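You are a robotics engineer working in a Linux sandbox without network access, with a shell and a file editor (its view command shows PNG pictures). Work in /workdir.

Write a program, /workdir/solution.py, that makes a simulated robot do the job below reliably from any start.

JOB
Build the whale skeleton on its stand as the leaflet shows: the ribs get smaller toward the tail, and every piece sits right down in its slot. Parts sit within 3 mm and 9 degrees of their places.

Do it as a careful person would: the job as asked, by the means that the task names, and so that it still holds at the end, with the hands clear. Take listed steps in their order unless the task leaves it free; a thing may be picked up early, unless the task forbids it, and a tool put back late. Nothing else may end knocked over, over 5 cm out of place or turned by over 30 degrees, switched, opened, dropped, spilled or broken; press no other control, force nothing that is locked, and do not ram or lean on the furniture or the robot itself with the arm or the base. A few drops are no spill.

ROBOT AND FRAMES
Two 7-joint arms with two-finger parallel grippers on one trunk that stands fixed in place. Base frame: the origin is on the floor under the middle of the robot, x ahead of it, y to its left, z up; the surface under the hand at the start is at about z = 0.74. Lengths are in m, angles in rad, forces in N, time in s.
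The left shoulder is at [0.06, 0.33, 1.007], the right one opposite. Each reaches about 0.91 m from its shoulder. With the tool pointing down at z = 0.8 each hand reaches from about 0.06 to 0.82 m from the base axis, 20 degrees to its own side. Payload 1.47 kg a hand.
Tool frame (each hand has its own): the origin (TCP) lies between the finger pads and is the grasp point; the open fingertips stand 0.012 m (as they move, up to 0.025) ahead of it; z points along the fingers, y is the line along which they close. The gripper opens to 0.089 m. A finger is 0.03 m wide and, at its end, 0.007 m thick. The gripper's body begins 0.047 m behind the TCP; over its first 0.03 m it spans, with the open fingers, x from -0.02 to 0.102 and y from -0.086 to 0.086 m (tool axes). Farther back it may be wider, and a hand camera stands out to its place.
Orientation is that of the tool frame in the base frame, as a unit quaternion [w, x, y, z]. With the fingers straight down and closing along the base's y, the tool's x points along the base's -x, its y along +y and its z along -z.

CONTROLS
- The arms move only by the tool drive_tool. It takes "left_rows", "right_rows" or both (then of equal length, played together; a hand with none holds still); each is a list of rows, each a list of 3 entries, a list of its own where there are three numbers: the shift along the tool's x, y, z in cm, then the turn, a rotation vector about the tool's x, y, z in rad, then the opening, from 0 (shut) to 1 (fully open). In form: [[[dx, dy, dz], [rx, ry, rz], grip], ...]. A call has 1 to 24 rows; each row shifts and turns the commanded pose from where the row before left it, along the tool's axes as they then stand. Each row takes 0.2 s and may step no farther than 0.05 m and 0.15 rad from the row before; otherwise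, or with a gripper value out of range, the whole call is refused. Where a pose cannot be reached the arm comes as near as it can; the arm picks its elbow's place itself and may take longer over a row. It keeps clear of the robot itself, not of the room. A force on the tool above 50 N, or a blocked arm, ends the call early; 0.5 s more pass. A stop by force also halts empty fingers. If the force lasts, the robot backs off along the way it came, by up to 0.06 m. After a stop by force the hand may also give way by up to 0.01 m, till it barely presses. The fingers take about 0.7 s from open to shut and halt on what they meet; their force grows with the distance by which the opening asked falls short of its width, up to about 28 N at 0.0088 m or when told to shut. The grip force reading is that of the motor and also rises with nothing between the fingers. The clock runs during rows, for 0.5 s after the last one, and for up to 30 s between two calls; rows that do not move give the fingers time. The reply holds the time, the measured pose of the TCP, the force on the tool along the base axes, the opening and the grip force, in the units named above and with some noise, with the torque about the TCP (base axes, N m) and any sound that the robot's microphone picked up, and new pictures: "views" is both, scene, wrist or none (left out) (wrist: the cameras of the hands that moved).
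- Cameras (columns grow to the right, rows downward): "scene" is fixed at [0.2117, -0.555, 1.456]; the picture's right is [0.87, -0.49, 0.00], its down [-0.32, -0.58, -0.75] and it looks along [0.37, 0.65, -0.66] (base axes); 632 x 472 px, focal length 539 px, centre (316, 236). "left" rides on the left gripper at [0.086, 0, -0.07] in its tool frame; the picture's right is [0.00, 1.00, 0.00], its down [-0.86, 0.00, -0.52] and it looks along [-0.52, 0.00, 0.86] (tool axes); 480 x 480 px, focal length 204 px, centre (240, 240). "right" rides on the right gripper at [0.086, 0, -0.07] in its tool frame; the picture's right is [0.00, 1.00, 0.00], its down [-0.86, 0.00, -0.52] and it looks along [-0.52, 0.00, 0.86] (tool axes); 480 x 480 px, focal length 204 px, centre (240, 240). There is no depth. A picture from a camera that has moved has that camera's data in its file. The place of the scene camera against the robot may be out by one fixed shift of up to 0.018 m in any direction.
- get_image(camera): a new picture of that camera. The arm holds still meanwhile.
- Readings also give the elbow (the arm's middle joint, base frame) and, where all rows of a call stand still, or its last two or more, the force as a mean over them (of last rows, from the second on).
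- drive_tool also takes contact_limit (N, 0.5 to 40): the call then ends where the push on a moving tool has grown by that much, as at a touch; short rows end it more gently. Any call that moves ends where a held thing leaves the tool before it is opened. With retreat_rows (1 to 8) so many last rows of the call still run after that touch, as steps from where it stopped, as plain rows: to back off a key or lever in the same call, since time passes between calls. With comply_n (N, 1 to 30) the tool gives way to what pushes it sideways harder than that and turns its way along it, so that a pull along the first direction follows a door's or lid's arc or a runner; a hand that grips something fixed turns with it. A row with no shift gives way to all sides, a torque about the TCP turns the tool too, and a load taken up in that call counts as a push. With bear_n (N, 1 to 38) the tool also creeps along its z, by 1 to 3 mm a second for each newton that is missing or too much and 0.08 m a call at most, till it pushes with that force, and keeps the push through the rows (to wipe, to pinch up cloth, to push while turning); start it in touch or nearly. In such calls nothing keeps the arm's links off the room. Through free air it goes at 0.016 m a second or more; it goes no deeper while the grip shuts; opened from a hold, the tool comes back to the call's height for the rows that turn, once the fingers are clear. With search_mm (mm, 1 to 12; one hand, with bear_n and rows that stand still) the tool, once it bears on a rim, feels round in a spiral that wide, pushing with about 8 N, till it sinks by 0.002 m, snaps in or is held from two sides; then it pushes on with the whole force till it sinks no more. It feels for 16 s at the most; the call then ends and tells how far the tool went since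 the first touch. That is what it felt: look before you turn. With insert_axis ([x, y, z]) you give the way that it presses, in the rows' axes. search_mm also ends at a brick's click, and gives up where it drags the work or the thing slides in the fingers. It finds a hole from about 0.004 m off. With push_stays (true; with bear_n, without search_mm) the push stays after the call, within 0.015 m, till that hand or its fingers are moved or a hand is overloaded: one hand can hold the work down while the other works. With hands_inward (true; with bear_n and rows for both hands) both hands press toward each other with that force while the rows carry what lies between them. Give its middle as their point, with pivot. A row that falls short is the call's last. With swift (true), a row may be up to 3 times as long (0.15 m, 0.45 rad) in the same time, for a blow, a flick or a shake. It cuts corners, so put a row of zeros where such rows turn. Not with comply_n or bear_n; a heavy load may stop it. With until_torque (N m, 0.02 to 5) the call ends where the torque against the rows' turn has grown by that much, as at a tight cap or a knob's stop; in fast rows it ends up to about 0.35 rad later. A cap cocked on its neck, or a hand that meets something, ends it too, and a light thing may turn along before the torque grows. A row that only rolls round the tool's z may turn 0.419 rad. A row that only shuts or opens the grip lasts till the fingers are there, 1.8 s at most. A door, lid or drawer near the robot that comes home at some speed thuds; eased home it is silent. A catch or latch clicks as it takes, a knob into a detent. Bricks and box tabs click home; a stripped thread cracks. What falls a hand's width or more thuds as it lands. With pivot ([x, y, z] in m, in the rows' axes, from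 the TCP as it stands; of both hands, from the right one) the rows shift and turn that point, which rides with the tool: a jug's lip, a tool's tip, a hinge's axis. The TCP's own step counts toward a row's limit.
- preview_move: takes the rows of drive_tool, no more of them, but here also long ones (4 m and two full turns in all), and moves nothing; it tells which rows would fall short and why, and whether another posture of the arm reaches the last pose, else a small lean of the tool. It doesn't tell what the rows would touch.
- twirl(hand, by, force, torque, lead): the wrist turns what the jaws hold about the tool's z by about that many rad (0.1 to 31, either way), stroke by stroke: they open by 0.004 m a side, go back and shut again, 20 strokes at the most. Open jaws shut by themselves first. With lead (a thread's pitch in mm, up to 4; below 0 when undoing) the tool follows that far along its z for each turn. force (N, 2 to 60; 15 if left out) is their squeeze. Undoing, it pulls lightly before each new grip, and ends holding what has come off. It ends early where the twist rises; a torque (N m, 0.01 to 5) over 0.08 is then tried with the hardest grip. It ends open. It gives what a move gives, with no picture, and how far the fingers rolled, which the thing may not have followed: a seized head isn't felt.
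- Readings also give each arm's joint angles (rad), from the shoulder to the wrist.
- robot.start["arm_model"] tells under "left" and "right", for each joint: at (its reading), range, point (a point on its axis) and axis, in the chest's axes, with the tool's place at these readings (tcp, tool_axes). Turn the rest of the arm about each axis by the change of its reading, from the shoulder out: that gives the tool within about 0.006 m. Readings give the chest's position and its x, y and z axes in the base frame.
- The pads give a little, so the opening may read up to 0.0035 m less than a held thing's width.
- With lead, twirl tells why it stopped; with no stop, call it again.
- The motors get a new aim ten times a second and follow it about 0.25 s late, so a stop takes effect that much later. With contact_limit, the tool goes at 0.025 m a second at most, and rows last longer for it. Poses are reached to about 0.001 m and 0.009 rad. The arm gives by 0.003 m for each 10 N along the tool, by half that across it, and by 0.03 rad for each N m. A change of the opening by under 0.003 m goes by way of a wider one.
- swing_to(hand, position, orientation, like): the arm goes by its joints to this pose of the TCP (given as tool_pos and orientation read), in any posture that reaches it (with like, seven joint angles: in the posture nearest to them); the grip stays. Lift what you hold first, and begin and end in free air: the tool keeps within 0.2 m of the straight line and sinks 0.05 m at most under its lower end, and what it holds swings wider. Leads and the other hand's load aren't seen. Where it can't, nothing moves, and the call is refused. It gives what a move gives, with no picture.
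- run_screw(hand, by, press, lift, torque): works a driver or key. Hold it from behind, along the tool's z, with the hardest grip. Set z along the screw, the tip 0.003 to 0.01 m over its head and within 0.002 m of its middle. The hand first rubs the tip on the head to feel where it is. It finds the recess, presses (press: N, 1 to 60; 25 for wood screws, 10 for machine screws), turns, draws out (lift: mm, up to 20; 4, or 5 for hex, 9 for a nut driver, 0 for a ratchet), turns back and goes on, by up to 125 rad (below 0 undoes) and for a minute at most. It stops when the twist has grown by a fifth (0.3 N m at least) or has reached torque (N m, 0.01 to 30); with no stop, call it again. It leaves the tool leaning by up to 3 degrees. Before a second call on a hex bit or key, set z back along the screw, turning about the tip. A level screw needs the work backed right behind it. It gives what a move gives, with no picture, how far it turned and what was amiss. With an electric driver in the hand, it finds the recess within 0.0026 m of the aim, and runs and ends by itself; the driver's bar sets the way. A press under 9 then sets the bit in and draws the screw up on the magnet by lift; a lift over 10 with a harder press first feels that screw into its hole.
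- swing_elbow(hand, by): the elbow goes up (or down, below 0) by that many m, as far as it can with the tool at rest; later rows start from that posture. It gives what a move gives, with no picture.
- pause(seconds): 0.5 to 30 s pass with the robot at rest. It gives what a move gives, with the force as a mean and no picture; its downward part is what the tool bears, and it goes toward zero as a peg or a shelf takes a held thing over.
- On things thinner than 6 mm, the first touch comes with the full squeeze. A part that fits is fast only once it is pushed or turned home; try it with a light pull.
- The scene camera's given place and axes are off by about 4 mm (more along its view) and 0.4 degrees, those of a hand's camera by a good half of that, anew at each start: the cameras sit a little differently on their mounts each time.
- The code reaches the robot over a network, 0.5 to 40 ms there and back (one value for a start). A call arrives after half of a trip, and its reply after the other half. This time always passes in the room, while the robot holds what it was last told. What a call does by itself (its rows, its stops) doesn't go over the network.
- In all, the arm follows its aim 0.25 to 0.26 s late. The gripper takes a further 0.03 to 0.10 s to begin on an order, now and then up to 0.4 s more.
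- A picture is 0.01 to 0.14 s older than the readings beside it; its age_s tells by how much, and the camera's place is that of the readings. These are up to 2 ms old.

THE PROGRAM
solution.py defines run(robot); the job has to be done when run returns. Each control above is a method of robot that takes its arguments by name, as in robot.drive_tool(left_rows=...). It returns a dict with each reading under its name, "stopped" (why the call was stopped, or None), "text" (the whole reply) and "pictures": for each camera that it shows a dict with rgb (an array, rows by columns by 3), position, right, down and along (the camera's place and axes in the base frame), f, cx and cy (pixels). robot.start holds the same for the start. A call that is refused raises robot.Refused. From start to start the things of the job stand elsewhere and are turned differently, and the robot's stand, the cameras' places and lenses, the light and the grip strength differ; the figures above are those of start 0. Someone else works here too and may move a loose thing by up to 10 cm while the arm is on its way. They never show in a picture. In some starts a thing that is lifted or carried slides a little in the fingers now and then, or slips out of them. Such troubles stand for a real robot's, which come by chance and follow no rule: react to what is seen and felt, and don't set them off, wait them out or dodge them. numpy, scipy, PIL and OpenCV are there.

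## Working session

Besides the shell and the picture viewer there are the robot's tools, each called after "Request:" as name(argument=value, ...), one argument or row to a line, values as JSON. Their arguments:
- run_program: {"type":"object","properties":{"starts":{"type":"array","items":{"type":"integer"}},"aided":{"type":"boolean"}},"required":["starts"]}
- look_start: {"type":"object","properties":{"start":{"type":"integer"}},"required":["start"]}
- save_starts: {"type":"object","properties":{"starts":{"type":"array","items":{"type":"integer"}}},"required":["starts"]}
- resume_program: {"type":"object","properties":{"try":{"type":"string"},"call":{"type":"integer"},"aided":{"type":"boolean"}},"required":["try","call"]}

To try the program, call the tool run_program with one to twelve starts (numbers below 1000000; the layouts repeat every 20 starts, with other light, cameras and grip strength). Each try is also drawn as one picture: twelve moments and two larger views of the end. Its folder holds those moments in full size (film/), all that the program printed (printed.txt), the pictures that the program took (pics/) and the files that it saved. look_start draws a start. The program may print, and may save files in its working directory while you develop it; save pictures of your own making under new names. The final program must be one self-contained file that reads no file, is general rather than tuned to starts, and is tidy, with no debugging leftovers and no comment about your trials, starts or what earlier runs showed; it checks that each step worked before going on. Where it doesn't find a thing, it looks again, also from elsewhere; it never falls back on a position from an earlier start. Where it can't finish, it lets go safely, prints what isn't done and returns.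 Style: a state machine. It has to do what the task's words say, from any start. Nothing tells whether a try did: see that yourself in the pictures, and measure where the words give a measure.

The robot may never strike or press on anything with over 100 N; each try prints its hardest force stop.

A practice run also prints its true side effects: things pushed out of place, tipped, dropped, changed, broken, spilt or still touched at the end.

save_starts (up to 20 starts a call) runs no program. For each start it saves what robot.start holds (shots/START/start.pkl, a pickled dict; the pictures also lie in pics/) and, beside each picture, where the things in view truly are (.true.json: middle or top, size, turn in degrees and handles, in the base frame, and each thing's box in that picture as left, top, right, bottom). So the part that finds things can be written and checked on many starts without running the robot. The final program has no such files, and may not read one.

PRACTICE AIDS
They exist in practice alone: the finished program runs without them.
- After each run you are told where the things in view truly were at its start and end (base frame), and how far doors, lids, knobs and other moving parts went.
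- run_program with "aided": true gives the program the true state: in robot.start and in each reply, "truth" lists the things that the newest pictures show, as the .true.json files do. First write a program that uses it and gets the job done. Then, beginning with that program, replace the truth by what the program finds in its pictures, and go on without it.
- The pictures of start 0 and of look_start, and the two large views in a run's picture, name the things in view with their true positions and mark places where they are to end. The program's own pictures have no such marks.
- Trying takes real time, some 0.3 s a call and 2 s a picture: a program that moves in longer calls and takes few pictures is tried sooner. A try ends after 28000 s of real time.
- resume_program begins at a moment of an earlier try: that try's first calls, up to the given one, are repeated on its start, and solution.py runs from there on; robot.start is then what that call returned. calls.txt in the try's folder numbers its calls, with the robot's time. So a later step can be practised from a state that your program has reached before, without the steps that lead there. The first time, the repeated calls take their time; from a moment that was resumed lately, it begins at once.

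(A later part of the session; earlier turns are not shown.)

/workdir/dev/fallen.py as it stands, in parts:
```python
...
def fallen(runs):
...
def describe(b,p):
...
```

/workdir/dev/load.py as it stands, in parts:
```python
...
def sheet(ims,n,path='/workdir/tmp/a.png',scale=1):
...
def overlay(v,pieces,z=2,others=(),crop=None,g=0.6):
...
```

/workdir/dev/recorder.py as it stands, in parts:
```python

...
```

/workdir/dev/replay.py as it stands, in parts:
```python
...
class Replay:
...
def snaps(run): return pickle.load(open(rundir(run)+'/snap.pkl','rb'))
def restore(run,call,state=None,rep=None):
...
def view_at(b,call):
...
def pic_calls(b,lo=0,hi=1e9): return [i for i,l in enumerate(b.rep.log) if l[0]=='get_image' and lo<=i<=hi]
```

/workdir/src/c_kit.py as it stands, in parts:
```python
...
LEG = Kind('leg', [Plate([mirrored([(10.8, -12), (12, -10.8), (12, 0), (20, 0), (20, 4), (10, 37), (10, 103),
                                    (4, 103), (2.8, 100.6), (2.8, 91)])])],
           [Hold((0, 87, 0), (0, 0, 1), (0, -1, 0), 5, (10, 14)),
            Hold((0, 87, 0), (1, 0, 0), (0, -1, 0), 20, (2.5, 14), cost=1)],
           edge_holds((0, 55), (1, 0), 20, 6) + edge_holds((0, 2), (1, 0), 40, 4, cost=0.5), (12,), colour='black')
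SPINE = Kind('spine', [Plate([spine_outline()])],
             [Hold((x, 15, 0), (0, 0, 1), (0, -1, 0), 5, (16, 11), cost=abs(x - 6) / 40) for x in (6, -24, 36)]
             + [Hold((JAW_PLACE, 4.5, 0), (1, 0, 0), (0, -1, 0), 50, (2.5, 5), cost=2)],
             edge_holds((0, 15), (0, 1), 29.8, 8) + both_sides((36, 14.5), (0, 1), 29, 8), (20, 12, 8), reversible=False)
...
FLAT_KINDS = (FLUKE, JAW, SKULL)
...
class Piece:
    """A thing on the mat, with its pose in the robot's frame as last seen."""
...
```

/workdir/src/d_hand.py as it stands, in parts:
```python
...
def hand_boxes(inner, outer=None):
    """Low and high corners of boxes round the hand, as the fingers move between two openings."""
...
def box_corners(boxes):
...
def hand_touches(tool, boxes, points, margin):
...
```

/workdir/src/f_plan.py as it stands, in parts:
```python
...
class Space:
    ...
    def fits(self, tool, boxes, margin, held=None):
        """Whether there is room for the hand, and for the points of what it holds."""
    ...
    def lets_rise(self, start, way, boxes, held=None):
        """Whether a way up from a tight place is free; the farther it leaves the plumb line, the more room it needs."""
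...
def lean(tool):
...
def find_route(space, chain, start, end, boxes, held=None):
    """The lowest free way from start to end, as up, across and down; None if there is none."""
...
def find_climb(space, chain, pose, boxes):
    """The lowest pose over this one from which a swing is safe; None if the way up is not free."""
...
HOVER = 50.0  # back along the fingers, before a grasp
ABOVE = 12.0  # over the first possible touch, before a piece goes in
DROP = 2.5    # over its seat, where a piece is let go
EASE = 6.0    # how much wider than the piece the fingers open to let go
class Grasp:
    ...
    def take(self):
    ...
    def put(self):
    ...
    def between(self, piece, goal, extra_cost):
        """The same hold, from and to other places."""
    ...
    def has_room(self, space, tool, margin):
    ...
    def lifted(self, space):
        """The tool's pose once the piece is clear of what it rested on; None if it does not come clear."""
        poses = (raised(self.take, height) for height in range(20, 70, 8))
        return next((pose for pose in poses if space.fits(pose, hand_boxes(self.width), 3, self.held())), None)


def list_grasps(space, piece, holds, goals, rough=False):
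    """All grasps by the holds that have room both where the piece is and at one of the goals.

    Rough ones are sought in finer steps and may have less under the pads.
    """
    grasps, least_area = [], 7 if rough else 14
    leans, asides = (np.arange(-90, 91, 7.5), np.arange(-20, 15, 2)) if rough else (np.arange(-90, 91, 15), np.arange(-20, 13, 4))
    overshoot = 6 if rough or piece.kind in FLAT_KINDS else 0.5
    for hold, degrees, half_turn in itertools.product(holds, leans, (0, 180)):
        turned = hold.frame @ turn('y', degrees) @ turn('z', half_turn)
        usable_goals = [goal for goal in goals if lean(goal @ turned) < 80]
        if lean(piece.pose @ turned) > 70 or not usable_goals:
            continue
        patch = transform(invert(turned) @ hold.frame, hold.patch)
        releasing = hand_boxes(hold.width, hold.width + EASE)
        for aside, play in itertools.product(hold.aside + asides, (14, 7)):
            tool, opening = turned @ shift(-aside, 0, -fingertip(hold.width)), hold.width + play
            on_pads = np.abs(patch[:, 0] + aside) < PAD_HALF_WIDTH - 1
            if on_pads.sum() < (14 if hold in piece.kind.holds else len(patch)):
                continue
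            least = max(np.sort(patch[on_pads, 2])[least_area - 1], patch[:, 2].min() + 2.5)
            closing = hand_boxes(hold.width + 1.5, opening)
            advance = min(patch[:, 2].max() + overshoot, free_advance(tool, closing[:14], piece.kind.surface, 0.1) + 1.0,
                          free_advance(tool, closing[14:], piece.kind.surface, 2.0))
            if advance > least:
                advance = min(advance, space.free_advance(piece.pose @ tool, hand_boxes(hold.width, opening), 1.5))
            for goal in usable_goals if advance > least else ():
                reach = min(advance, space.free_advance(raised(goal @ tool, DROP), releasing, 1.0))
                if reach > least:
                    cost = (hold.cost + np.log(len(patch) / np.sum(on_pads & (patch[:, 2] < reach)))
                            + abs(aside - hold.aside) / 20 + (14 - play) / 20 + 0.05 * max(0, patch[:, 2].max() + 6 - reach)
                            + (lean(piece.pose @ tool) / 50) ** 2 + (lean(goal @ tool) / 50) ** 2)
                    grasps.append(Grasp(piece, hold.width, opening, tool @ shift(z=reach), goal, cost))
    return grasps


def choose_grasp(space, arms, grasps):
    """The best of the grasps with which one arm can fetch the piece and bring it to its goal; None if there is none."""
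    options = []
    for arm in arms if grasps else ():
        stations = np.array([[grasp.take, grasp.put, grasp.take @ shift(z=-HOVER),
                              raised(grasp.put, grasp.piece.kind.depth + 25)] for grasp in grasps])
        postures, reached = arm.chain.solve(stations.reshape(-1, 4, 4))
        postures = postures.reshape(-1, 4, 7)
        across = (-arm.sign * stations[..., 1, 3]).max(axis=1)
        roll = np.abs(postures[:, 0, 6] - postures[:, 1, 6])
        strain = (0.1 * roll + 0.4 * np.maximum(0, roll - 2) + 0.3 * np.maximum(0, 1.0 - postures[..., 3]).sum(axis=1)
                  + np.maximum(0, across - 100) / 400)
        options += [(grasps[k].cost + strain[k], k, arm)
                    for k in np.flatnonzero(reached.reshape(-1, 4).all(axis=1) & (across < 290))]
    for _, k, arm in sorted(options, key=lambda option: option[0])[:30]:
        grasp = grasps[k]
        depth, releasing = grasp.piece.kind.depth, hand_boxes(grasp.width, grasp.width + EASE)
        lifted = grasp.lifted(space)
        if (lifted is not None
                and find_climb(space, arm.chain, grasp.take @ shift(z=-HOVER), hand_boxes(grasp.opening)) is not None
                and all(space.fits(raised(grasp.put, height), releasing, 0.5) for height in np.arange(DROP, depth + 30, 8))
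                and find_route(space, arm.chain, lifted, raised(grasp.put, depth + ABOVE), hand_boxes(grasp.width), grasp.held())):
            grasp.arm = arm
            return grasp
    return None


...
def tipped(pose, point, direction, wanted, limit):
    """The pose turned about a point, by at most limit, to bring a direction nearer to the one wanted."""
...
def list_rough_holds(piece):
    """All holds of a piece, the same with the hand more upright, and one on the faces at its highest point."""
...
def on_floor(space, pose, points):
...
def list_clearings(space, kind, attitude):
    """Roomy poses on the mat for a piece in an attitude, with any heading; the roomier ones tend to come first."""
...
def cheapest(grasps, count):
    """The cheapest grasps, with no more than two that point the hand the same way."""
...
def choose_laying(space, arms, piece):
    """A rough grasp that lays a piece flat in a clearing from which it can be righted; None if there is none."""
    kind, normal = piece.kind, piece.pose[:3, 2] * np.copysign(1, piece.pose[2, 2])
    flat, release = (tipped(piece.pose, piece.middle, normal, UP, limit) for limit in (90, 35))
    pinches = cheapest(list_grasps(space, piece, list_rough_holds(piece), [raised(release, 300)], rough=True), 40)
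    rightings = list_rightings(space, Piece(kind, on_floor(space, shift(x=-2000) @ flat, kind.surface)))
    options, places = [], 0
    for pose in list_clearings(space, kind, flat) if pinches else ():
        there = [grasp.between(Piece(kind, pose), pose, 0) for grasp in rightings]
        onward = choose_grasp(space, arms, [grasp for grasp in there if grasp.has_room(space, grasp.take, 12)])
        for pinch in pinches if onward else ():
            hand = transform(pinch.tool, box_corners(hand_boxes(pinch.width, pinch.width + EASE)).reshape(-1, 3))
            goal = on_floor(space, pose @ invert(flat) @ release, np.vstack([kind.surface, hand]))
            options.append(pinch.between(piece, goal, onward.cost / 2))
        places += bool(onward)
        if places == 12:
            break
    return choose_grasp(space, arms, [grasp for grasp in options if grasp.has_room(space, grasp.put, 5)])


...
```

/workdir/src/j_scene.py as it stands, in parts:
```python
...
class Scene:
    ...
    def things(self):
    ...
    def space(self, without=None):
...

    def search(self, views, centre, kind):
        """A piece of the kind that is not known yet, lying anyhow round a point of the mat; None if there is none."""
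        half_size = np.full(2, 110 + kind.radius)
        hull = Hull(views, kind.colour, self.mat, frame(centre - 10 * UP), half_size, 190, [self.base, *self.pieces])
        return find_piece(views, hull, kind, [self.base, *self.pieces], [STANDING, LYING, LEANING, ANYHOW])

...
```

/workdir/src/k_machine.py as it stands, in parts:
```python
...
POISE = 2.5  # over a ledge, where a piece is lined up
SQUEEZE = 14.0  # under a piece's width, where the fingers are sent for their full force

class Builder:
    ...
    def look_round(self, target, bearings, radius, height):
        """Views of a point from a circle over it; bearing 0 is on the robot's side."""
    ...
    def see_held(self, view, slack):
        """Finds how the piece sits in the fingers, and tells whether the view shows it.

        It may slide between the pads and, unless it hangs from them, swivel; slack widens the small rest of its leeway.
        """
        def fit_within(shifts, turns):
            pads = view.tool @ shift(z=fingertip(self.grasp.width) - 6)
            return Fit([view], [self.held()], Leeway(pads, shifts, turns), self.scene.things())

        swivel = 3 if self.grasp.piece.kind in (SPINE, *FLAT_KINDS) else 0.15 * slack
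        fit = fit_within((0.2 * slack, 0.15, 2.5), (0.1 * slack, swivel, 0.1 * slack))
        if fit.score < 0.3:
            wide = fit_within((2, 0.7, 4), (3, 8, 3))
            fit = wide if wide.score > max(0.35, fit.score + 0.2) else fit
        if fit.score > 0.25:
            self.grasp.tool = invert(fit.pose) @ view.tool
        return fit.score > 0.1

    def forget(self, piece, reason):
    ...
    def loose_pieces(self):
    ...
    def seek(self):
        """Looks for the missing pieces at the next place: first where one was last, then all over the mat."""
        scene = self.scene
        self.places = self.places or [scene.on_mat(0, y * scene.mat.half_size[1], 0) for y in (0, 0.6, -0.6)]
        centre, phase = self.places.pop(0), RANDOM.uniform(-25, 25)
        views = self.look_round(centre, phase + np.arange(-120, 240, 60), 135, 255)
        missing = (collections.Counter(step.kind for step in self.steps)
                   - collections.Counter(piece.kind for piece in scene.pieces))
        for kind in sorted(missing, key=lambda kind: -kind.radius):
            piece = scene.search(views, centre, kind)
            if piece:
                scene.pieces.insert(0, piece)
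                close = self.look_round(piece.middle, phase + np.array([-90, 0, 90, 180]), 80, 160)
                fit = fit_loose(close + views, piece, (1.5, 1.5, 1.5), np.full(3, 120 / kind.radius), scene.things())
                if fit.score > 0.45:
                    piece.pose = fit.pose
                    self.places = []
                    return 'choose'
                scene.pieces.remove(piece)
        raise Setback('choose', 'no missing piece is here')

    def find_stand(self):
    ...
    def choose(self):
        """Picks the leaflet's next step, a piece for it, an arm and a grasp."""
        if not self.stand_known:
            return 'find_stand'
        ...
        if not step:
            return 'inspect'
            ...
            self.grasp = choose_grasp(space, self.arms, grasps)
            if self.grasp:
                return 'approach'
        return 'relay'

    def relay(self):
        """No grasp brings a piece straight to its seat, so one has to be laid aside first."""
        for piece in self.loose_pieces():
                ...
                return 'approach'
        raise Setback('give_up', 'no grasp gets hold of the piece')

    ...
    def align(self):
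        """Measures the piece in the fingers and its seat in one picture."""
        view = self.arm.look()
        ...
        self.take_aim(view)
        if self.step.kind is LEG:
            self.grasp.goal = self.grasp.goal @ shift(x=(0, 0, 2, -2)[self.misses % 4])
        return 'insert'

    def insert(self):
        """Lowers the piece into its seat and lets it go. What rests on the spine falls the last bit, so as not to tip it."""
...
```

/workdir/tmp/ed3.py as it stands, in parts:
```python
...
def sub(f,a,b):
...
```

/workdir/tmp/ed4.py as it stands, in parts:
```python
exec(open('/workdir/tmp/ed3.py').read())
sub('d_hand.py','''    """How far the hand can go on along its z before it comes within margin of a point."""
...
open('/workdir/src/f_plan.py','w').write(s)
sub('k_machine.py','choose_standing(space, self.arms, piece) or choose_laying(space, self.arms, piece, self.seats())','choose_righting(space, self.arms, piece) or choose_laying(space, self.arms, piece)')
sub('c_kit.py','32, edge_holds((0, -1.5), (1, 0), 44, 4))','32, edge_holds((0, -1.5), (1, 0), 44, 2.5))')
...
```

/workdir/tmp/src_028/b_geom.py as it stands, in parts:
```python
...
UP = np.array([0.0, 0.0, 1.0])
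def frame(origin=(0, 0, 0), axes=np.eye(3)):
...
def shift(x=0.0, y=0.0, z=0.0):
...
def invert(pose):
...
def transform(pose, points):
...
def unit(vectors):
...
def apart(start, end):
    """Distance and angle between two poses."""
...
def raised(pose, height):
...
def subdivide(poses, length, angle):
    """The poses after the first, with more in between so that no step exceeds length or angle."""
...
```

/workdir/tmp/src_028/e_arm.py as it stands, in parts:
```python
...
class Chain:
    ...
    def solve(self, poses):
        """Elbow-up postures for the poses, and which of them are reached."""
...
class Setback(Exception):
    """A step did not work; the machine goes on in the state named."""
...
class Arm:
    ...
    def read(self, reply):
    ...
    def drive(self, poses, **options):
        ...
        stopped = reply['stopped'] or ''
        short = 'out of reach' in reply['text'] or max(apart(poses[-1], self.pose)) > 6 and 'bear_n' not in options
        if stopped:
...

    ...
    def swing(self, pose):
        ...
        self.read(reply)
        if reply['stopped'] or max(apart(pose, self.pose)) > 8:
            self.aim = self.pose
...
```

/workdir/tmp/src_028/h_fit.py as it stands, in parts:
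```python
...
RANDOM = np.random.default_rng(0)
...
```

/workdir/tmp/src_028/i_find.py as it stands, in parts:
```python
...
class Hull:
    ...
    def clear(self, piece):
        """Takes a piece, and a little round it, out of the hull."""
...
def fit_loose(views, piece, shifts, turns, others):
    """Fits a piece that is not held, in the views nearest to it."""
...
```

```bash
cd /workdir && n=$(grep -n "does not go in" runs/031_start111/trace.txt | head -1 | cut -d: -f1); sed -n "$((n+26)),$((n+75))p" runs/031_start111/trace.txt | grep -v "fit tilt\|follow_st\|take_aim" | cut -c1-200; python3 tmp/x2.py 031_start111 351 357 | cut -c1-420
```

```text
    pic 358 l [434.9 -16.4 947.7] err [ 1.21 -1.91 -0.31] w12.1
      fit see_held     medium rib v1 s 0.74 n189  [ 0.39  0.02 -0.43] [-0.01 -0.27 -0.07]
[358 582s] insert 
    [360] ledge 24 ok held-seat [ 0.59 -0.28 26.52] -> [ 0.99 -0.98 15.92] goal-seat [0.01 0.  ]
    [362] ledge 14 ok held-seat [ 0.59 -0.09 16.14] -> [-0.51 -0.68 12.62] goal-seat [0.01 0.  ]
    [364] ledge 10 MISS held-seat [ 0.59 -0.19 12.64] -> [ 0.69 -0.29  7.14] goal-seat [0.01 0.  ]
   !! SETBACK the piece does not go in -> align tcp [435.5 -13.1 948.5] q [ 25.   7.  17. 113.  -0.  58. -48.]
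[365 594s] align 
    pic 366 l [435.5 -13.1 948.5] err [ 1.86 -0.63  0.85] w12.1
      fit see_held     medium rib v1 s 0.75 n190  [ 0.39  0.05 -0.45] [-0.05 -0.22 -0.07]
[366 594s] insert 
    [368] ledge 24 ok held-seat [-0.17 -0.55 26.38] -> [ 0.66 -0.   16.79] goal-seat [0.03 0.02]
    [370] ledge 14 ok held-seat [ 0.71 -0.06 17.  ] -> [-0.54 -0.   11.99] goal-seat [0.03 0.02]
    [372] ledge 10 MISS held-seat [ 0.62  0.34 13.3 ] -> [ 0.57 -1.61  7.53] goal-seat [0.03 0.02]
   !! SETBACK the piece does not go in -> align tcp [434.8 -14.4 946.4] q [ 25.   7.  18. 113.   0.  58. -48.]
[373 605s] align 
    pic 374 l [434.8 -14.4 946.4] err [ 0.77 -1.14 -0.84] w12.1
      fit see_held     medium rib v1 s 0.76 n191  [ 0.5   0.03 -0.58] [-0.04 -0.14 -0.03]
[374 605s] insert 
    [377] ledge 24 ok held-seat [-0.01 -0.51 26.69] -> [ 1.19 -0.41 16.49] goal-seat [0.02 0.04]
    [379] ledge 14 ok held-seat [-0.11 -0.71 15.39] -> [ 0.79 -0.11 12.89] goal-seat [0.02 0.04]
    [381] ledge 10 MISS held-seat [ 0.79 -0.01 12.99] -> [ 1.04 -0.06  8.1 ] goal-seat [0.02 0.04]
   !! SETBACK the piece does not go in -> put_back tcp [435.7 -13.2 947.4] q [ 25.   7.  18. 113.   0.  58. -48.]
[382 617s] put_back 
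    pic 385 l [412.2 303.3 858.1] err [-2.03 -1.86  0.4 ] w12.1
      fit see_held     medium rib v1 s 0.70 n192  [ 0.43 -0.   -0.33] [-0.07 -0.12  0.03]
    [388] ledge 10.0 MISS held-seat [-12.77 326.28 -61.81] -> [-12.57 327.58 -66.01] goal-seat [-12.6 327. ]
    [392] ledge 10.0 MISS held-seat [-13.57 327.18 -62.81] -> [-13.07 326.98 -66.01] goal-seat [-13.1 327. ]
    [397] ledge 10.0 MISS held-seat [-12.17 327.68 -61.61] -> [-12.27 326.68 -66.11] goal-seat [-12.1 327. ]
    [401] ledge 10.0 MISS held-seat [-13.57 326.98 -61.81] -> [-12.97 326.78 -66.21] goal-seat [-13.6 327. ]
    [405] ledge 10.0 MISS held-seat [-12.07 327.08 -62.91] -> [-11.77 327.48 -66.01] goal-seat [-11.6 327. ]
    [409] ledge 10.0 ok held-seat [-14.77 326.78 -62.21] -> [-13.89 327.   -76.1 ] goal-seat [-14.1  327.01]
   LIES medium rib at [-15.02 344.98  19.42] tilt 89 low -0.4
[411 662s] choose 
[411 662s] find_stand 
    pic 415 l [399.7  -4.9 965.7] err [-0.22 -0.4  -0.22] w17.9
    pic 419 l [400.  -75.4 964.9] err [ 0.08 -0.01 -1.02] w17.9
351 drive_tool 4 sum [-0.1  0.3  9. ] {'contact_limit': 4.0} t572.1 [435.  -15.  939.5] yaw -89.8 lean 2.4 F [-0.8, -0.1, 0.4] w 0.0121 q [ 25.6   8.2  17.1 112.5  -0.9  58.  -46.9] 
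352 drive_tool 7 sum [-0.6 -0.1 10.7] {'contact_limit': 4.0} t574.0 [435.1 -15.  927.8] yaw -89.8 lean 2.4 F [-0.3, 0.3, -0.6] w 0.0121 q [ 25.7   9.   17.1 113.6  -1.2  56.3 -46.7] 
353 drive_tool 2 sum [-0.   0.  -0.8] {'contact_limit': 4.0} t575.0 [435.2 -15.  929. ] yaw -89.8 lean 2.4 F [0.1, -0.2, 0.1] w 0.0121 q [ 25.7   8.9  17.1 113.5  -1.2  56.4 -46.7] 
354 drive_tool 4 sum [-0.2  0.1  4.4] {'contact_limit': 4.0} t576.3 [435.2 -14.4 924.6] yaw -89.8 lean 2.4 F [-0.6, 0.2, 0.0] w 0.0121 q [ 25.6   9.1  17.1 114.   -1.2  55.7 -46.8] 
355 drive_tool 2 sum [ 0.4  0.1 -0. ] {'contact_limit': 4.0} t577.2 [435.2 -14.4 924.8] yaw -89.8 lean 2.4 F [0.7, -0.6, -0.9] w 0.0121 q [ 25.6   9.1  17.1 113.9  -1.2  55.7 -46.8] 
356 drive_tool 7 sum [-0.1  0.  10.1] {'contact_limit': 4.0} t579.2 [435.1 -16.9 919.1] yaw -90.0 lean 2.5 F [0.1, -0.2, 0.9] w 0.0121 q [ 25.8   9.6  17.2 114.4  -1.4  54.6 -46.5] stopped in row 7 (left hand): the force on the tool changed by as much as was asked; the commanded pose now lies on the row's line, as far along as the tool got
357 drive_tool 11 sum [  1.3   0.1 -29. ] {} t581.9 [434.9 -16.4 947.7] yaw -90.0 lean 2.5 F [0.5, 0.1, 0.2] w 0.0121 q [ 25.5   7.6  17.3 111.8  -0.7  59.  -46.9] 
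```

View /workdir/tmp/a.png

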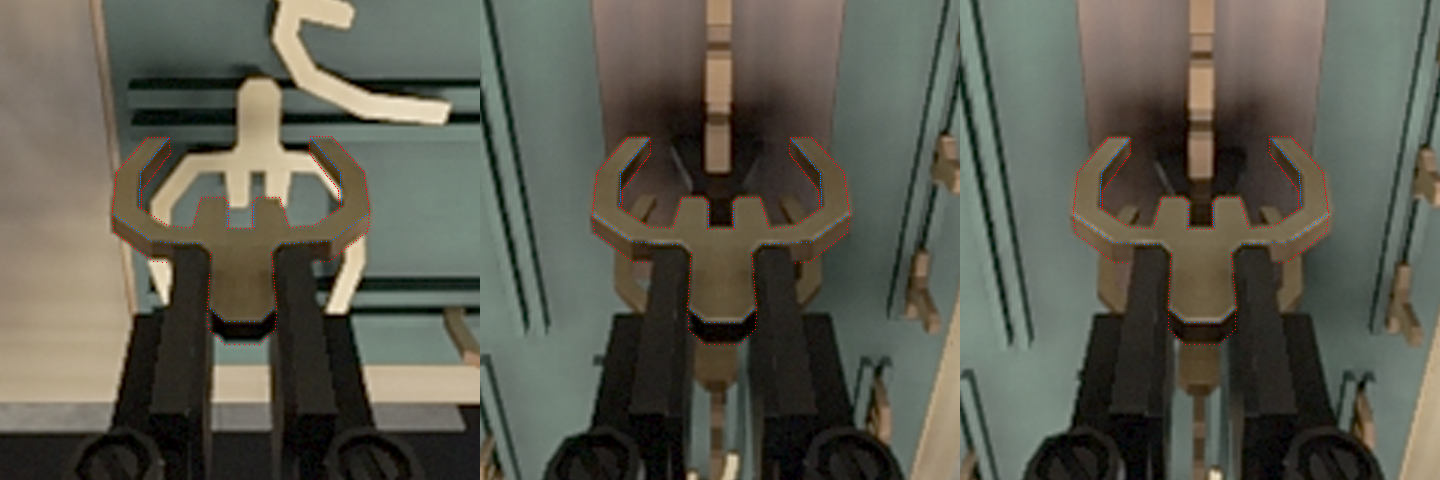

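```bash
cd /workdir && grep "  pic 8[3-9][0-9] " runs/031_start100/trace.txt | cut -c1-120; python3 tmp/x2.py 031_start100 848 858 | cut -c1-250; cat runs/0{25,28,31}_*/trace.txt | grep "  pic " | python3 -c "
import sys,re,numpy as np
E=np.array([[float(x) for x in re.search(r'err \[(.*?)\]',l).group(1).split()] for l in sys.stdin]);n=np.linalg.norm(E,axis=1);print(len(n),np.percentile(n,[50,90,99,99.9,100]))"
```

```text
    pic 830 l [366.4 185.7 813.5] err [-0.31  0.42 -0.7 ] w12.0
    pic 835 l [402.9 201.  930.1] err [ 0.8  -0.14 -3.88] w18.0
    pic 839 l [335.6 180.5 933.2] err [-0.33  1.64 -0.78] w18.0
    pic 843 l [335.9 144.7 936.3] err [-1.14 -1.64  2.32] w18.0
    pic 847 l [367.2 107.9 935.8] err [-1.48 -0.88  1.82] w18.0
    pic 851 l [416.9 116.5 933.3] err [-0.13 -0.9  -0.68] w18.0
    pic 855 l [432.1 165.3 934.6] err [-1.64  1.72  0.62] w18.0
    pic 859 l [371.1 170.4 848.1] err [ 1.26 -0.97 -1.16] w18.0
    pic 863 l [526.5 164.4 935.7] err [-1.63  5.47  1.72] w18.0
    pic 867 l [530.6 388.7 930.8] err [ 0.51 -0.07 -3.18] w18.0
    pic 871 l [484.3 378.1 932.1] err [ 2.41 -1.42 -1.88] w18.0
    pic 875 l [457.5 352.7 931.9] err [ 0.29 -1.19 -2.08] w18.0
    pic 879 l [498.9 297.4 933.5] err [ 0.99  1.37 -0.48] w18.0
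    pic 883 l [545.1 302.9 932.9] err [-1.01 -2.38 -1.08] w18.0
    pic 887 l [564.4 351.4 932. ] err [ 2.2  -0.25 -1.98] w18.0
    pic 893 r [509.9 -66.4 932.9] err [-0.8   1.41 -1.08] w17.9
    pic 897 r [469.1 -96.3 934. ] err [ 0.57 -0.33  0.02] w17.9
848 drive_tool 3 sum [  0.    0.  -54.1] {} t1370.7 [367.7 110.  990.4] yaw -105.0 lean 0.1 F [0.4, -0.3, 0.5] w 0.018 q [ 34.2 -18.5   1.2 131.8   0.5  66.6 -69.8] 
849 swing_to 0 sum  {'hand': 'left'} t1372.5 [417.1 116.5 988.5] yaw -45.2 lean 0.2 F [-0.3, 0.8, -0.9] w 0.018 q [ 28.7 -11.    2.1 125.1   0.2  65.9 -14.5] 
850 drive_tool 3 sum [ 0.  -0.  54.1] {} t1373.6 [416.9 116.5 933.3] yaw -45.1 lean 0.2 F [0.1, 0.2, 0.6] w 0.018 q [ 28.5  -7.9   2.4 131.4   0.2  56.6 -14.3] 
851 pic
852 drive_tool 3 sum [  0.   -0.  -54.1] {} t1374.8 [416.9 118.3 987.7] yaw -45.1 lean 0.2 F [0.4, -0.5, 0.0] w 0.018 q [ 28.3 -11.1   2.3 125.4   0.3  65.8 -14.7] 
853 swing_to 0 sum  {'hand': 'left'} t1376.6 [433.9 164.1 988.4] yaw 14.9 lean 0.3 F [0.3, -0.2, 0.5] w 0.018 q [ 19.7 -12.2   3.8 126.3   1.1  66.   37.8] 
854 drive_tool 3 sum [ 0.  -0.  54.1] {} t1377.7 [432.1 165.3 934.6] yaw 15.1 lean 0.0 F [0.2, -0.5, 0.0] w 0.018 q [ 19.6  -9.8   4.2 133.1   0.8  56.7  38.2] 
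855 pic
856 drive_tool 3 sum [  0.   -0.  -54.1] {} t1381.3 [433.4 165.  989.3] yaw 15.1 lean 0.1 F [-0.6, -0.4, 0.4] w 0.018 q [ 19.3 -12.7   4.2 126.6   1.   66.   38. ] 
857 swing_to 0 sum  {'hand': 'left'} t1383.6 [369.5 171.  988.1] yaw 90.0 lean 0.1 F [-0.9, -0.8, -0.5] w 0.018 q [ 25.1 -24.7   1.8 137.3   0.8  67.2 116.4] 
858 drive_tool 6 sum [  0.    0.  138.8] {} t1385.3 [371.1 170.4 848.1] yaw 89.9 lean 0.1 F [0.1, -1.4, -0.1] w 0.018 q [ 23.9 -11.8   3.3 151.2   1.1  40.5 116.2] 
4069 [0.97831488 1.92907213 3.15102013 4.41066217 5.96122471]
```

```bash
cd /workdir && cp -r src tmp/src_031 && cat tmp/ed3.py && cat > tmp/e1.py <<'EOF'
exec(open('/workdir/tmp/ed3.py').read())
sub('e_arm',"max(apart(poses[-1], self.pose)) > 6 and","max(apart(poses[-1], self.pose)) > 10 and")
sub('e_arm',"max(apart(pose, self.pose)) > 8:","max(apart(pose, self.pose)) > 12:")
sub('f_plan','''        """The tool's pose once the piece is clear of what it rested on; None if it does not come clear."""
        poses = (raised(self.take, height) for height in range(20, 70, 8))
        return next((pose for pose in poses if space.fits(pose, hand_boxes(self.width), 3, self.held())), None)
''','''        """The tool's pose once the piece is clear of what it rested on and out from under the whale; None if there is none."""
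        boxes, held = hand_boxes(self.width), self.held()
        for back, height in itertools.product((0, 25, 50, 80), range(20, 70, 8)):
            pose = raised(self.take @ shift(z=-back), height - 15 * (back > 0))
            if (space.fits(pose, boxes, 3, held) and space.lets_rise(pose, subdivide([pose, raised(pose, 70)], 10, 5), boxes, held)
                    and not any(hand_touches(between, boxes, space.points, 0) for between in subdivide([self.take, pose], 8, 5))):
                return pose
        return None
''')
sub('f_plan',"Rough ones are sought in finer steps and may have less under the pads.","Rough ones are sought in finer steps, may have less under the pads and may pass closer by other things.")
sub('f_plan','''    overshoot = 6 if rough or piece.kind in FLAT_KINDS else 0.5
''','''    overshoot = 6 if rough or piece.kind in FLAT_KINDS else 0.5
    clearances = [(14, 1.5, 0), (7, 1.5, 0.35)] + [(6, 0.1, 2)] * rough  # play of the fingers, margin, cost
''')
sub('f_plan',"for aside, play in itertools.product(hold.aside + asides, (14, 7)):","for aside, (play, margin, tightness) in itertools.product(hold.aside + asides, clearances):")
sub('f_plan',"hand_boxes(hold.width, opening), 1.5))","hand_boxes(hold.width, opening), margin))")
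sub('f_plan',"+ (14 - play) / 20 + 0.05","+ tightness + 0.05")
sub('f_plan',"across = (-arm.sign * stations[..., 1, 3]).max(axis=1)","wrists = stations[..., 1, 3] - 130 * stations[..., 1, 2]\n        across = np.maximum(-arm.sign * stations[..., 1, 3], -arm.sign * wrists).max(axis=1)")
sub('f_plan','''    options, places = [], 0
    for pose in list_clearings(space, kind, flat) if pinches else ():
        there = [grasp.between(Piece(kind, pose), pose, 0) for grasp in rightings]
        onward = choose_grasp(space, arms, [grasp for grasp in there if grasp.has_room(space, grasp.take, 12)])
        for pinch in pinches if onward else ():
            hand = transform(pinch.tool, box_corners(hand_boxes(pinch.width, pinch.width + EASE)).reshape(-1, 3))
            goal = on_floor(space, pose @ invert(flat) @ release, np.vstack([kind.surface, hand]))
            options.append(pinch.between(piece, goal, onward.cost / 2))
        places += bool(onward)
        if places == 12:
            break
    return choose_grasp(space, arms, [grasp for grasp in options if grasp.has_room(space, grasp.put, 5)])
''','''
    def laying(pinch, pose):
        hand = transform(pinch.tool, box_corners(hand_boxes(pinch.width, pinch.width + EASE)).reshape(-1, 3))
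        return pinch.between(piece, on_floor(space, pose @ invert(flat) @ release, np.vstack([kind.surface, hand])), 0)

    def choices():
        for pose in list_clearings(space, kind, flat):
            layings = [grasp for grasp in (laying(pinch, pose) for pinch in pinches) if grasp.has_room(space, grasp.put, 5)]
            there = [grasp.between(Piece(kind, pose), pose, 0) for grasp in rightings if layings]
            onward = choose_grasp(space, arms, [grasp for grasp in there if grasp.has_room(space, grasp.take, 12)])
            grasp = onward and choose_grasp(space, arms, layings)
            if grasp:
                yield grasp.cost + onward.cost / 2, grasp

    return min(itertools.islice(choices(), 6), key=lambda choice: choice[0], default=(0, None))[1]
''')
EOF
python3 tmp/e1.py && (python3 tmp/r2.py 0 > tmp/o1.txt 2>&1 & python3 tmp/r2.py 1 > tmp/o2.txt 2>&1; wait; cat tmp/o1.txt tmp/o2.txt | cut -c1-200)
```

```text
import re
def sub(f,a,b):
    p='/workdir/src/'+f;s=open(p).read();assert s.count(a)==1,(f,a,s.count(a));open(p,'w').write(s.replace(a,b))Traceback (most recent call last):
  File "/workdir/tmp/e1.py", line 2, in <module>
    sub('e_arm',"max(apart(poses[-1], self.pose)) > 6 and","max(apart(poses[-1], self.pose)) > 10 and")
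    ~~~^^^^^^^^^^^^^^^^^^^^^^^^^^^^^^^^^^^^^^^^^^^^^^^^^^^^^^^^^^^^^^^^^^^^^^^^^^^^^^^^^^^^^^^^^^^^^^^^
  File "<string>", line 3, in sub
FileNotFoundError: [Errno 2] No such file or directory: '/workdir/src/e_arm'
```

```bash
cd /workdir && cat > tmp/ed3.py <<'EOF'
import re
def sub(f,a,b):
    p='/workdir/src/'+f+('' if f.endswith('.py') else '.py');s=open(p).read();assert s.count(a)==1,(f,a,s.count(a));open(p,'w').write(s.replace(a,b))
EOF
python3 tmp/e1.py && (python3 tmp/r2.py 0 > tmp/o1.txt 2>&1 & python3 tmp/r2.py 1 > tmp/o2.txt 2>&1; wait; cat tmp/o1.txt tmp/o2.txt | cut -c1-200)
```

```text
100 383 medium rib  at [ 19. 163.  -6.]   tilt  20 up  0.34 head   -86 low  -0.2 lay l cost 1.1 w 44.0 lean 30 23 to [ -63. -197.] 41s
100 518 small rib   at [-55. 153.   4.]   tilt  90 up  0.10 head   -65 low  -0.1 lay l cost 0.9 w 5.0 lean 23 41 to [ -57. -225.] 15s
103 207 large rib   at [ -9. 157.  -2.]   tilt  17 up  0.26 head  -117 low   0.7 lay l cost 1.8 w 44.0 lean 40 30 to [ -79. -229.] 22s
103 332 medium rib  at [ 31. 245.  -6.]   tilt   4 up  0.06 head   178 low  10.7 lay l cost 0.8 w 6.0 lean 4 0 to [ -23. -210.] 16s
103 624 wide tail b at [-76.  -2. -15.]   tilt  10 up  0.18 head     0 low   1.3 lay r cost 0.5 w 44.0 lean 10 0 to [ -45. -238.] 21s
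107 269 large rib   at [-165.  337.  -27.] tilt  16 up -0.28 head   177 low -19.6 lay r cost 0.7 w 6.0 lean 9 8 to [ -25. -249.] 21s
107 419 medium rib  at [106. 246.  -9.]   tilt   0 up -0.00 head    -0 low  10.2 stand l cost 3.4 w 12.0 lean 23 68 to [ -68. -201.] 4s
107 684 wide tail b at [-89.  71. -11.]   tilt  25 up -0.33 head   -49 low  -0.4 lay r cost 3.3 w 44.0 lean 43 60 to [ -80. -234.] 25s
107 811 narrow tail at [ -88. -181.  -15.] tilt  24 up -0.12 head   -85 low   0.2 lay r cost 5.5 w 13.0 lean 45 42 to [  38. -186.] 29s
111 199 large rib   at [ 24. 187.   7.]   tilt  90 up -0.59 head  -104 low  -0.1 lay l cost 0.5 w 5.0 lean 0 35 to [ -13. -225.] 25s
111 320 medium rib  at [ 22. 317. -14.]   tilt  11 up -0.11 head    73 low   0.6 stand l cost 4.2 w 12.0 lean 23 75 to [ -11. -204.] 4s
111 563 flipper pie at [ 60. -47.   1.]   tilt  11 up  0.18 head   167 low  11.4 lay r cost 0.4 w 19.8 lean 18 8 to [ -25. -246.] 43s
112 185 large rib   at [ 22. 341.  14.]   tilt  29 up  0.49 head   180 low   8.3 stand l cost 3.2 w 12.0 lean 8 53 to [ -34. -214.] 4s
112 301 medium rib  at [ 10. 341.  -4.]   tilt  10 up -0.17 head   180 low   8.9 stand l cost 4.2 w 12.0 lean 40 60 to [ -61. -216.] 8s
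112 437 flipper pie at [ 98. -66.  -6.]   tilt   0 up  0.00 head    -1 low  13.2 lay r cost 0.1 w 12.0 lean 0 0 to [ -41. -237.] 37s
112 569 wide tail b at [-82. 149. -13.]   tilt  12 up -0.20 head     0 low   1.1 lay r cost 0.7 w 44.0 lean 4 15 to [ -29. -252.] 21s
100 311 large rib   at [118. 341. -10.]   tilt   0 up  0.00 head    -0 low   9.5 stand l cost 6.4 w 12.0 lean 15 75 to [ -10. -242.] 7s
100 1274 skull       at [  19. -211.  -14.] tilt   0 up -0.01 head  -104 low  -0.2 lay r cost 2.0 w 54.0 lean 38 37 to [  -3. -341.] 20s
103 283 large rib   at [-16. 274.  -8.]   tilt   0 up  0.00 head    -4 low  10.9 stand l cost 3.9 w 12.0 lean 15 75 to [ -29. -230.] 4s
103 405 small rib   at [-127.  245.  -15.] tilt  17 up -0.29 head  -180 low  -4.8 lay l cost 1.1 w 6.0 lean 17 0 to [ -69. -234.] 25s
103 551 wide tail b at [-83. 150. -13.]   tilt  12 up -0.21 head     3 low   0.8 lay r cost 3.1 w 44.0 lean 18 30 to [ -88. -232.] 24s
103 676 narrow tail at [-85.  66. -14.]   tilt  14 up -0.22 head   -32 low   1.0 lay r cost 4.5 w 24.0 lean 32 45 to [ -48. -240.] 27s
107 466 small rib   at [112. 300. -13.]   tilt  10 up -0.17 head   180 low   0.7 stand r cost 5.8 w 12.0 lean 55 45 to [ -47. -242.] 5s
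107 617 wide tail b at [-79. -69. -15.]   tilt  14 up -0.15 head    25 low   0.2 lay --- 28s
111 490 small rib   at [112. 300. -13.]   tilt  10 up -0.17 head  -180 low   0.7 stand l cost 3.8 w 12.0 lean 25 75 to [ -24. -240.] 5s
111 613 wide tail b at [-86. -74. -13.]   tilt  13 up -0.22 head    -4 low   0.5 lay r cost 2.8 w 44.0 lean 13 0 to [ -72. -230.] 20s
111 1051 skull       at [  54. -256.   -7.] tilt  13 up  0.19 head   -57 low   0.5 lay r cost 0.3 w 38.0 lean 8 15 to [ -83. -242.] 21s
112 254 large rib   at [  7. 196. -13.]   tilt  10 up -0.11 head  -115 low   0.9 lay --- 21s
112 369 small rib   at [-132.  238.  -17.] tilt  16 up -0.28 head  -170 low  -6.0 lay l cost 1.1 w 6.0 lean 16 0 to [ -42. -241.] 14s
112 649 narrow tail at [-89.  75. -13.]   tilt  16 up -0.28 head    -1 low   1.3 lay r cost 3.0 w 24.0 lean 2 15 to [ -65. -232.] 19s
```

```bash
cd /workdir && diff -rq src tmp/src_031; cat > tmp/r6.py <<'EOF'
exec(open('/workdir/dev/fallen.py').read())
only=sys.argv[1:]
cg=choose_grasp;why=collections.Counter()
def dbg(space,arms,grasps):
    if not grasps or grasps[0].piece is not P: return cg(space,arms,grasps)
    for g in grasps[:150]:
        for arm in arms:
            st=[g.take,g.put,g.take@shift(z=-HOVER),raised(g.put,g.piece.kind.depth+25)]
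            ok=arm.chain.solve(st)[1];ac=max(-arm.sign*s[1,3] for s in st)
            if not ok.all() or ac>=290: why[arm.side,'reach',tuple(ok*1),ac>=290]+=1;continue
            depth, releasing = g.piece.kind.depth, hand_boxes(g.width, g.width + EASE)
            l=g.lifted(space)
            if l is None: r='lift'
            elif find_climb(space, arm.chain, g.take @ shift(z=-HOVER), hand_boxes(g.opening)) is None: r='climb'
            elif not all(space.fits(raised(g.put, height), releasing, 0.5) for height in np.arange(DROP, depth + 30, 8)): r='put'
            elif not find_route(space, arm.chain, l, raised(g.put, depth + ABOVE), hand_boxes(g.width), g.held()): r='route'
            else: r='OK'
            why[arm.side,r]+=1
    return cg(space,arms,grasps)
choose_grasp=dbg;ims=[]
for run,call,b,p in fallen(['031']):
    if f'{run[-3:]}:{call}' not in only: continue
    why.clear();P=p;sp=b.scene.space(p);print(run,call,describe(b,p))
    normal=p.pose[:3,2]*np.copysign(1,p.pose[2,2]);release=tipped(p.pose,p.middle,normal,UP,35)
    A=list_grasps(sp,p,list_rough_holds(p),[raised(release,300)],rough=True);print(len(A),[(round(g.cost,1),round(g.width),round(lean(g.take))) for g in cheapest(A,40)])
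    print(choose_laying(sp,b.arms,p),dict(why))
    for c in pic_calls(b,0,call)[-4:-1]: ims.append(np.ascontiguousarray(overlay(view_at(b,c),[p],z=2,crop=420)))
sheet(ims,3)
EOF
time python3 tmp/r6.py 107:617 112:254 2>&1 | sed 's/np.int64//g;s/np.float64//g;s/np.True_/T/g;s/np.False_/F/g' | cut -c1-900
```

```text
Files src/e_arm.py and tmp/src_031/e_arm.py differ
Files src/f_plan.py and tmp/src_031/f_plan.py differ
031_start107 617 wide tail b at [-79. -69. -15.]   tilt  14 up -0.15 head    25 low   0.2
40 [((1.1), 44, 11), ((1.2), 44, 11), ((1.6), 44, 13), ((1.7), 44, 13), ((2.1), 44, 17), ((2.4), 44, 24), ((2.5), 44, 30), ((2.5), 44, 30), ((3.0), 44, 30), ((3.0), 44, 30), ((3.3), 44, 37), ((3.3), 44, 37), ((3.6), 44, 17), ((3.8), 44, 24), ((4.9), 44, 37), ((4.9), 44, 37), ((5.7), 44, 45), ((5.7), 44, 45)]
<__main__.Grasp object at 0x7f2783617380> {('left', 'reach', ((1), (1), (1), (1)), T): 56, ('right', 'reach', ((0), (1), (0), (1)), F): 23, ('left', 'OK'): 3, ('right', 'climb'): 10, ('right', 'reach', ((0), (0), (0), (0)), F): 8, ('right', 'reach', ((1), (0), (1), (1)), F): 2, ('right', 'reach', ((1), (0), (1), (0)), F): 3, ('right', 'reach', ((1), (0), (0), (0)), F): 3, ('right', 'reach', ((0), (1), (0), (0)), F): 20, ('right', 'reach', ((1), (1), (0), (0)), F): 4, ('left', 'reach', ((1), (0), (1), (0)), T): 17, ('right', 'reach', ((1), (1), (0), (1)), F): 3}
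031_start112 254 large rib   at [  7. 196. -13.]   tilt  10 up -0.11 head  -115 low   0.9
0 []
None {}
real	1m24.620s
user	1m23.287s
sys	0m1.186s
```

View /workdir/tmp/a.png

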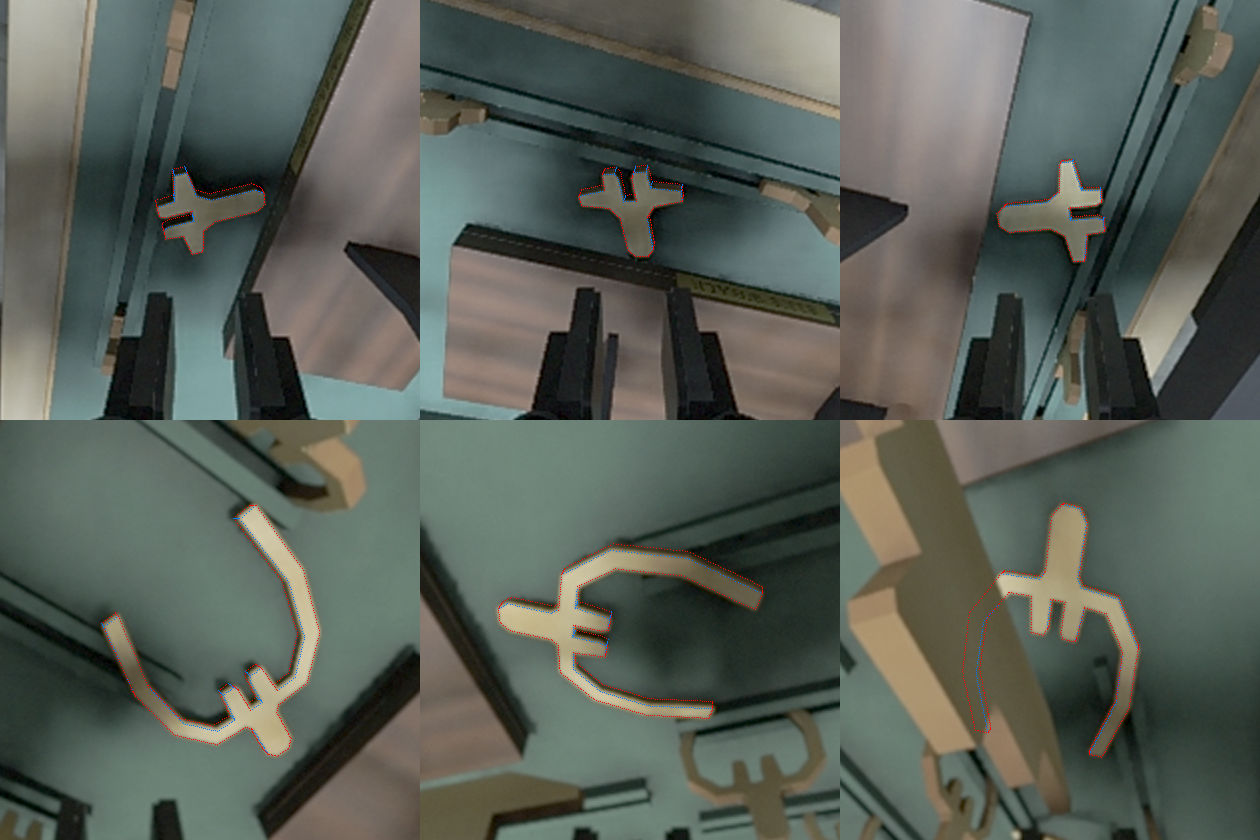

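```bash
cd /workdir && cat > tmp/e2.py <<'EOF'
exec(open('/workdir/tmp/ed3.py').read())
sub('k_machine','''        It may slide between the pads and, unless it hangs from them, swivel; slack widens the small rest of its leeway.
        """''','''        It may slide and swivel between the pads; slack widens the small rest of its leeway. One that hangs from
        them seldom swivels, and is taken to have done so only where that shows clearly.
        """''')
sub('k_machine','''        swivel = 3 if self.grasp.piece.kind in (SPINE, *FLAT_KINDS) else 0.15 * slack
        fit = fit_within((0.2 * slack, 0.15, 2.5), (0.1 * slack, swivel, 0.1 * slack))
''','''        fit = fit_within((0.2 * slack, 0.15, 2.5), (0.1 * slack, 3, 0.1 * slack))
        if self.grasp.piece.kind not in (SPINE, *FLAT_KINDS) and abs(np.degrees(fit.deviation[4])) < 1.8:
            fit = fit_within((0.2 * slack, 0.15, 2.5), (0.1 * slack, 0.15 * slack, 0.1 * slack))
''')
sub('k_machine','''        """Measures the piece in the fingers and its seat in one picture."""''',
'''        """Measures the piece in the fingers and its seat in one picture, which is least sure along the line of sight."""''')
sub('k_machine','''        if self.step.kind is LEG:
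            self.grasp.goal = self.grasp.goal @ shift(x=(0, 0, 2, -2)[self.misses % 4])
''','''        aside = (0, 0, 1.5, -1.5, 3, -3)[self.misses % 6]
        self.grasp.goal = frame(aside * unit(self.grasp.put[:3, 0] * (1 - UP))) @ self.grasp.goal
''')
sub('k_machine','''        missing = (collections.Counter(step.kind for step in self.steps)
                   - collections.Counter(piece.kind for piece in scene.pieces))
        for kind in sorted(missing, key=lambda kind: -kind.radius):
            piece = scene.search(views, centre, kind)
            if piece:
                scene.pieces.insert(0, piece)
                close = self.look_round(piece.middle, phase + np.array([-90, 0, 90, 180]), 80, 160)
                fit = fit_loose(close + views, piece, (1.5, 1.5, 1.5), np.full(3, 120 / kind.radius), scene.things())
                if fit.score > 0.45:
                    piece.pose = fit.pose
                    self.places = []
                    return 'choose'
                scene.pieces.remove(piece)
        raise Setback('choose', 'no missing piece is here')
''','''        scene.forget_moved(views, centre)
        missing = (collections.Counter(step.kind for step in self.steps)
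                   - collections.Counter(piece.kind for piece in scene.pieces))
        for kind in sorted(missing.elements(), key=lambda kind: -kind.radius):
            piece = scene.search(views, centre, kind)
            if piece:
                scene.pieces.insert(0, piece)
                close = self.look_round(piece.middle, phase + np.array([-90, 0, 90, 180]), 80, 160)
                fit = fit_loose(close + views, piece, (1.5, 1.5, 1.5), np.full(3, 120 / kind.radius), scene.things())
                piece.pose = fit.pose
                if fit.score < 0.45:
                    scene.pieces.remove(piece)
        if not self.loose_pieces():
            raise Setback('choose', 'the piece is not here')
        self.places = []
        return 'choose'
''')
sub('j_scene','''    def search(self''','''    def forget_moved(self, views, centre):
        """Forgets the loose pieces round a point that the views do not show in their places."""
        for piece in [piece for piece in self.pieces if not piece.step and np.linalg.norm(piece.middle - centre) < 130]:
            fit = fit_loose(views, piece, (0.8, 0.8, 0.3), (1.5, 1.5, 0.8), self.things())
            if fit.count > 150 and fit.score < 0.3:
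                self.pieces.remove(piece)

    def search(self''')
sub('k_machine','''            if self.grasp:
                return 'approach'
        return 'relay'
''','''            if self.grasp and (self.grasp.cost < AWKWARD or RANDOM.uniform(5, 20) > self.setbacks[step]):
                return 'approach'
        return 'relay'
''')
sub('k_machine','''        """No grasp brings a piece straight to its seat, so one has to be laid aside first."""''',
'''        """No grasp brings a piece straight to its seat, or only one that keeps failing: the piece is laid aside first."""''')
sub('k_machine',"        raise Setback('give_up', 'no grasp gets hold of the piece')","        self.forget(self.loose_pieces()[0], 'no grasp gets hold of the piece')")
sub('k_machine','''SQUEEZE = 14.0''','''AWKWARD = 2.0  # the cost from which a grasp counts as awkward
SQUEEZE = 14.0''')
EOF
python3 tmp/e2.py && cat > tmp/r8.py <<'EOF'
exec(open('/workdir/dev/replay.py').read())
# scores of known loose pieces near the seek centre
for d in sorted(glob.glob('/workdir/runs/031*'))[int(sys.argv[1])::2]:
    run=os.path.basename(d);rep=Replay(run);ks=list(snaps(run))
    for i,k in enumerate(ks[:-1]):
        if k[1]=='seek' and ks[i-1][1]=='dropped':
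            b=restore(run,k[0],'seek',rep);c=b.places[0];V=[view_at(b,n) for n in pic_calls(b,k[0],ks[i+1][0])[:6]];o=[]
            for p in b.scene.pieces:
                if not p.step and np.linalg.norm(p.middle-c)<130:
                    f=fit_loose(V,p,(0.8,0.8,0.3),(1.5,1.5,0.8),b.scene.things());o.append(f"{p.kind.name[:6]} {f.score:.2f}/{f.count}"+'!!'*(f.score<.5))
            print(run[-3:],k[0],' '.join(o),flush=True)
EOF
(python3 tmp/r8.py 0 > tmp/o1.txt 2>&1 & python3 tmp/r8.py 1 > tmp/o2.txt 2>&1; wait; cat tmp/o1.txt tmp/o2.txt | cut -c1-200)
```

```text
Traceback (most recent call last):
  File "/workdir/tmp/r8.py", line 10, in <module>
    f=fit_loose(V,p,(0.8,0.8,0.3),(1.5,1.5,0.8),b.scene.things());o.append(f"{p.kind.name[:6]} {f.score:.2f}/{f.count}"+'!!'*(f.score<.5))
                                                                                                                        ~~~~^^~~~~~~~~~~~
TypeError: can't multiply sequence by non-int of type 'numpy.bool'
Traceback (most recent call last):
  File "/workdir/tmp/r8.py", line 10, in <module>
    f=fit_loose(V,p,(0.8,0.8,0.3),(1.5,1.5,0.8),b.scene.things());o.append(f"{p.kind.name[:6]} {f.score:.2f}/{f.count}"+'!!'*(f.score<.5))
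                                                                                                                        ~~~~^^~~~~~~~~~~~
TypeError: can't multiply sequence by non-int of type 'numpy.bool'
```

```bash
cd /workdir && sed -i "s/'!!'\*(f.score<.5)/'!!'*int(f.score<.5)/" tmp/r8.py && (python3 tmp/r8.py 0 > tmp/o1.txt 2>&1 & python3 tmp/r8.py 1 > tmp/o2.txt 2>&1; wait; cat tmp/o1.txt tmp/o2.txt | grep '!!' | cut -c1-200; cat tmp/o1.txt tmp/o2.txt | grep -o ' [0-9]\.[0-9][0-9]/' | tr -d ' /' | sort | awk '{a[NR]=$1} END{print NR,a[int(NR*.05)],a[int(NR*.1)],a[int(NR*.5)]}')
```

```text
107 649 narrow 0.46/124!!
107 696 wide t 0.22/346!!
112 264 large  0.24/916!! small  0.66/415
92 0.62 0.69 0.83
```

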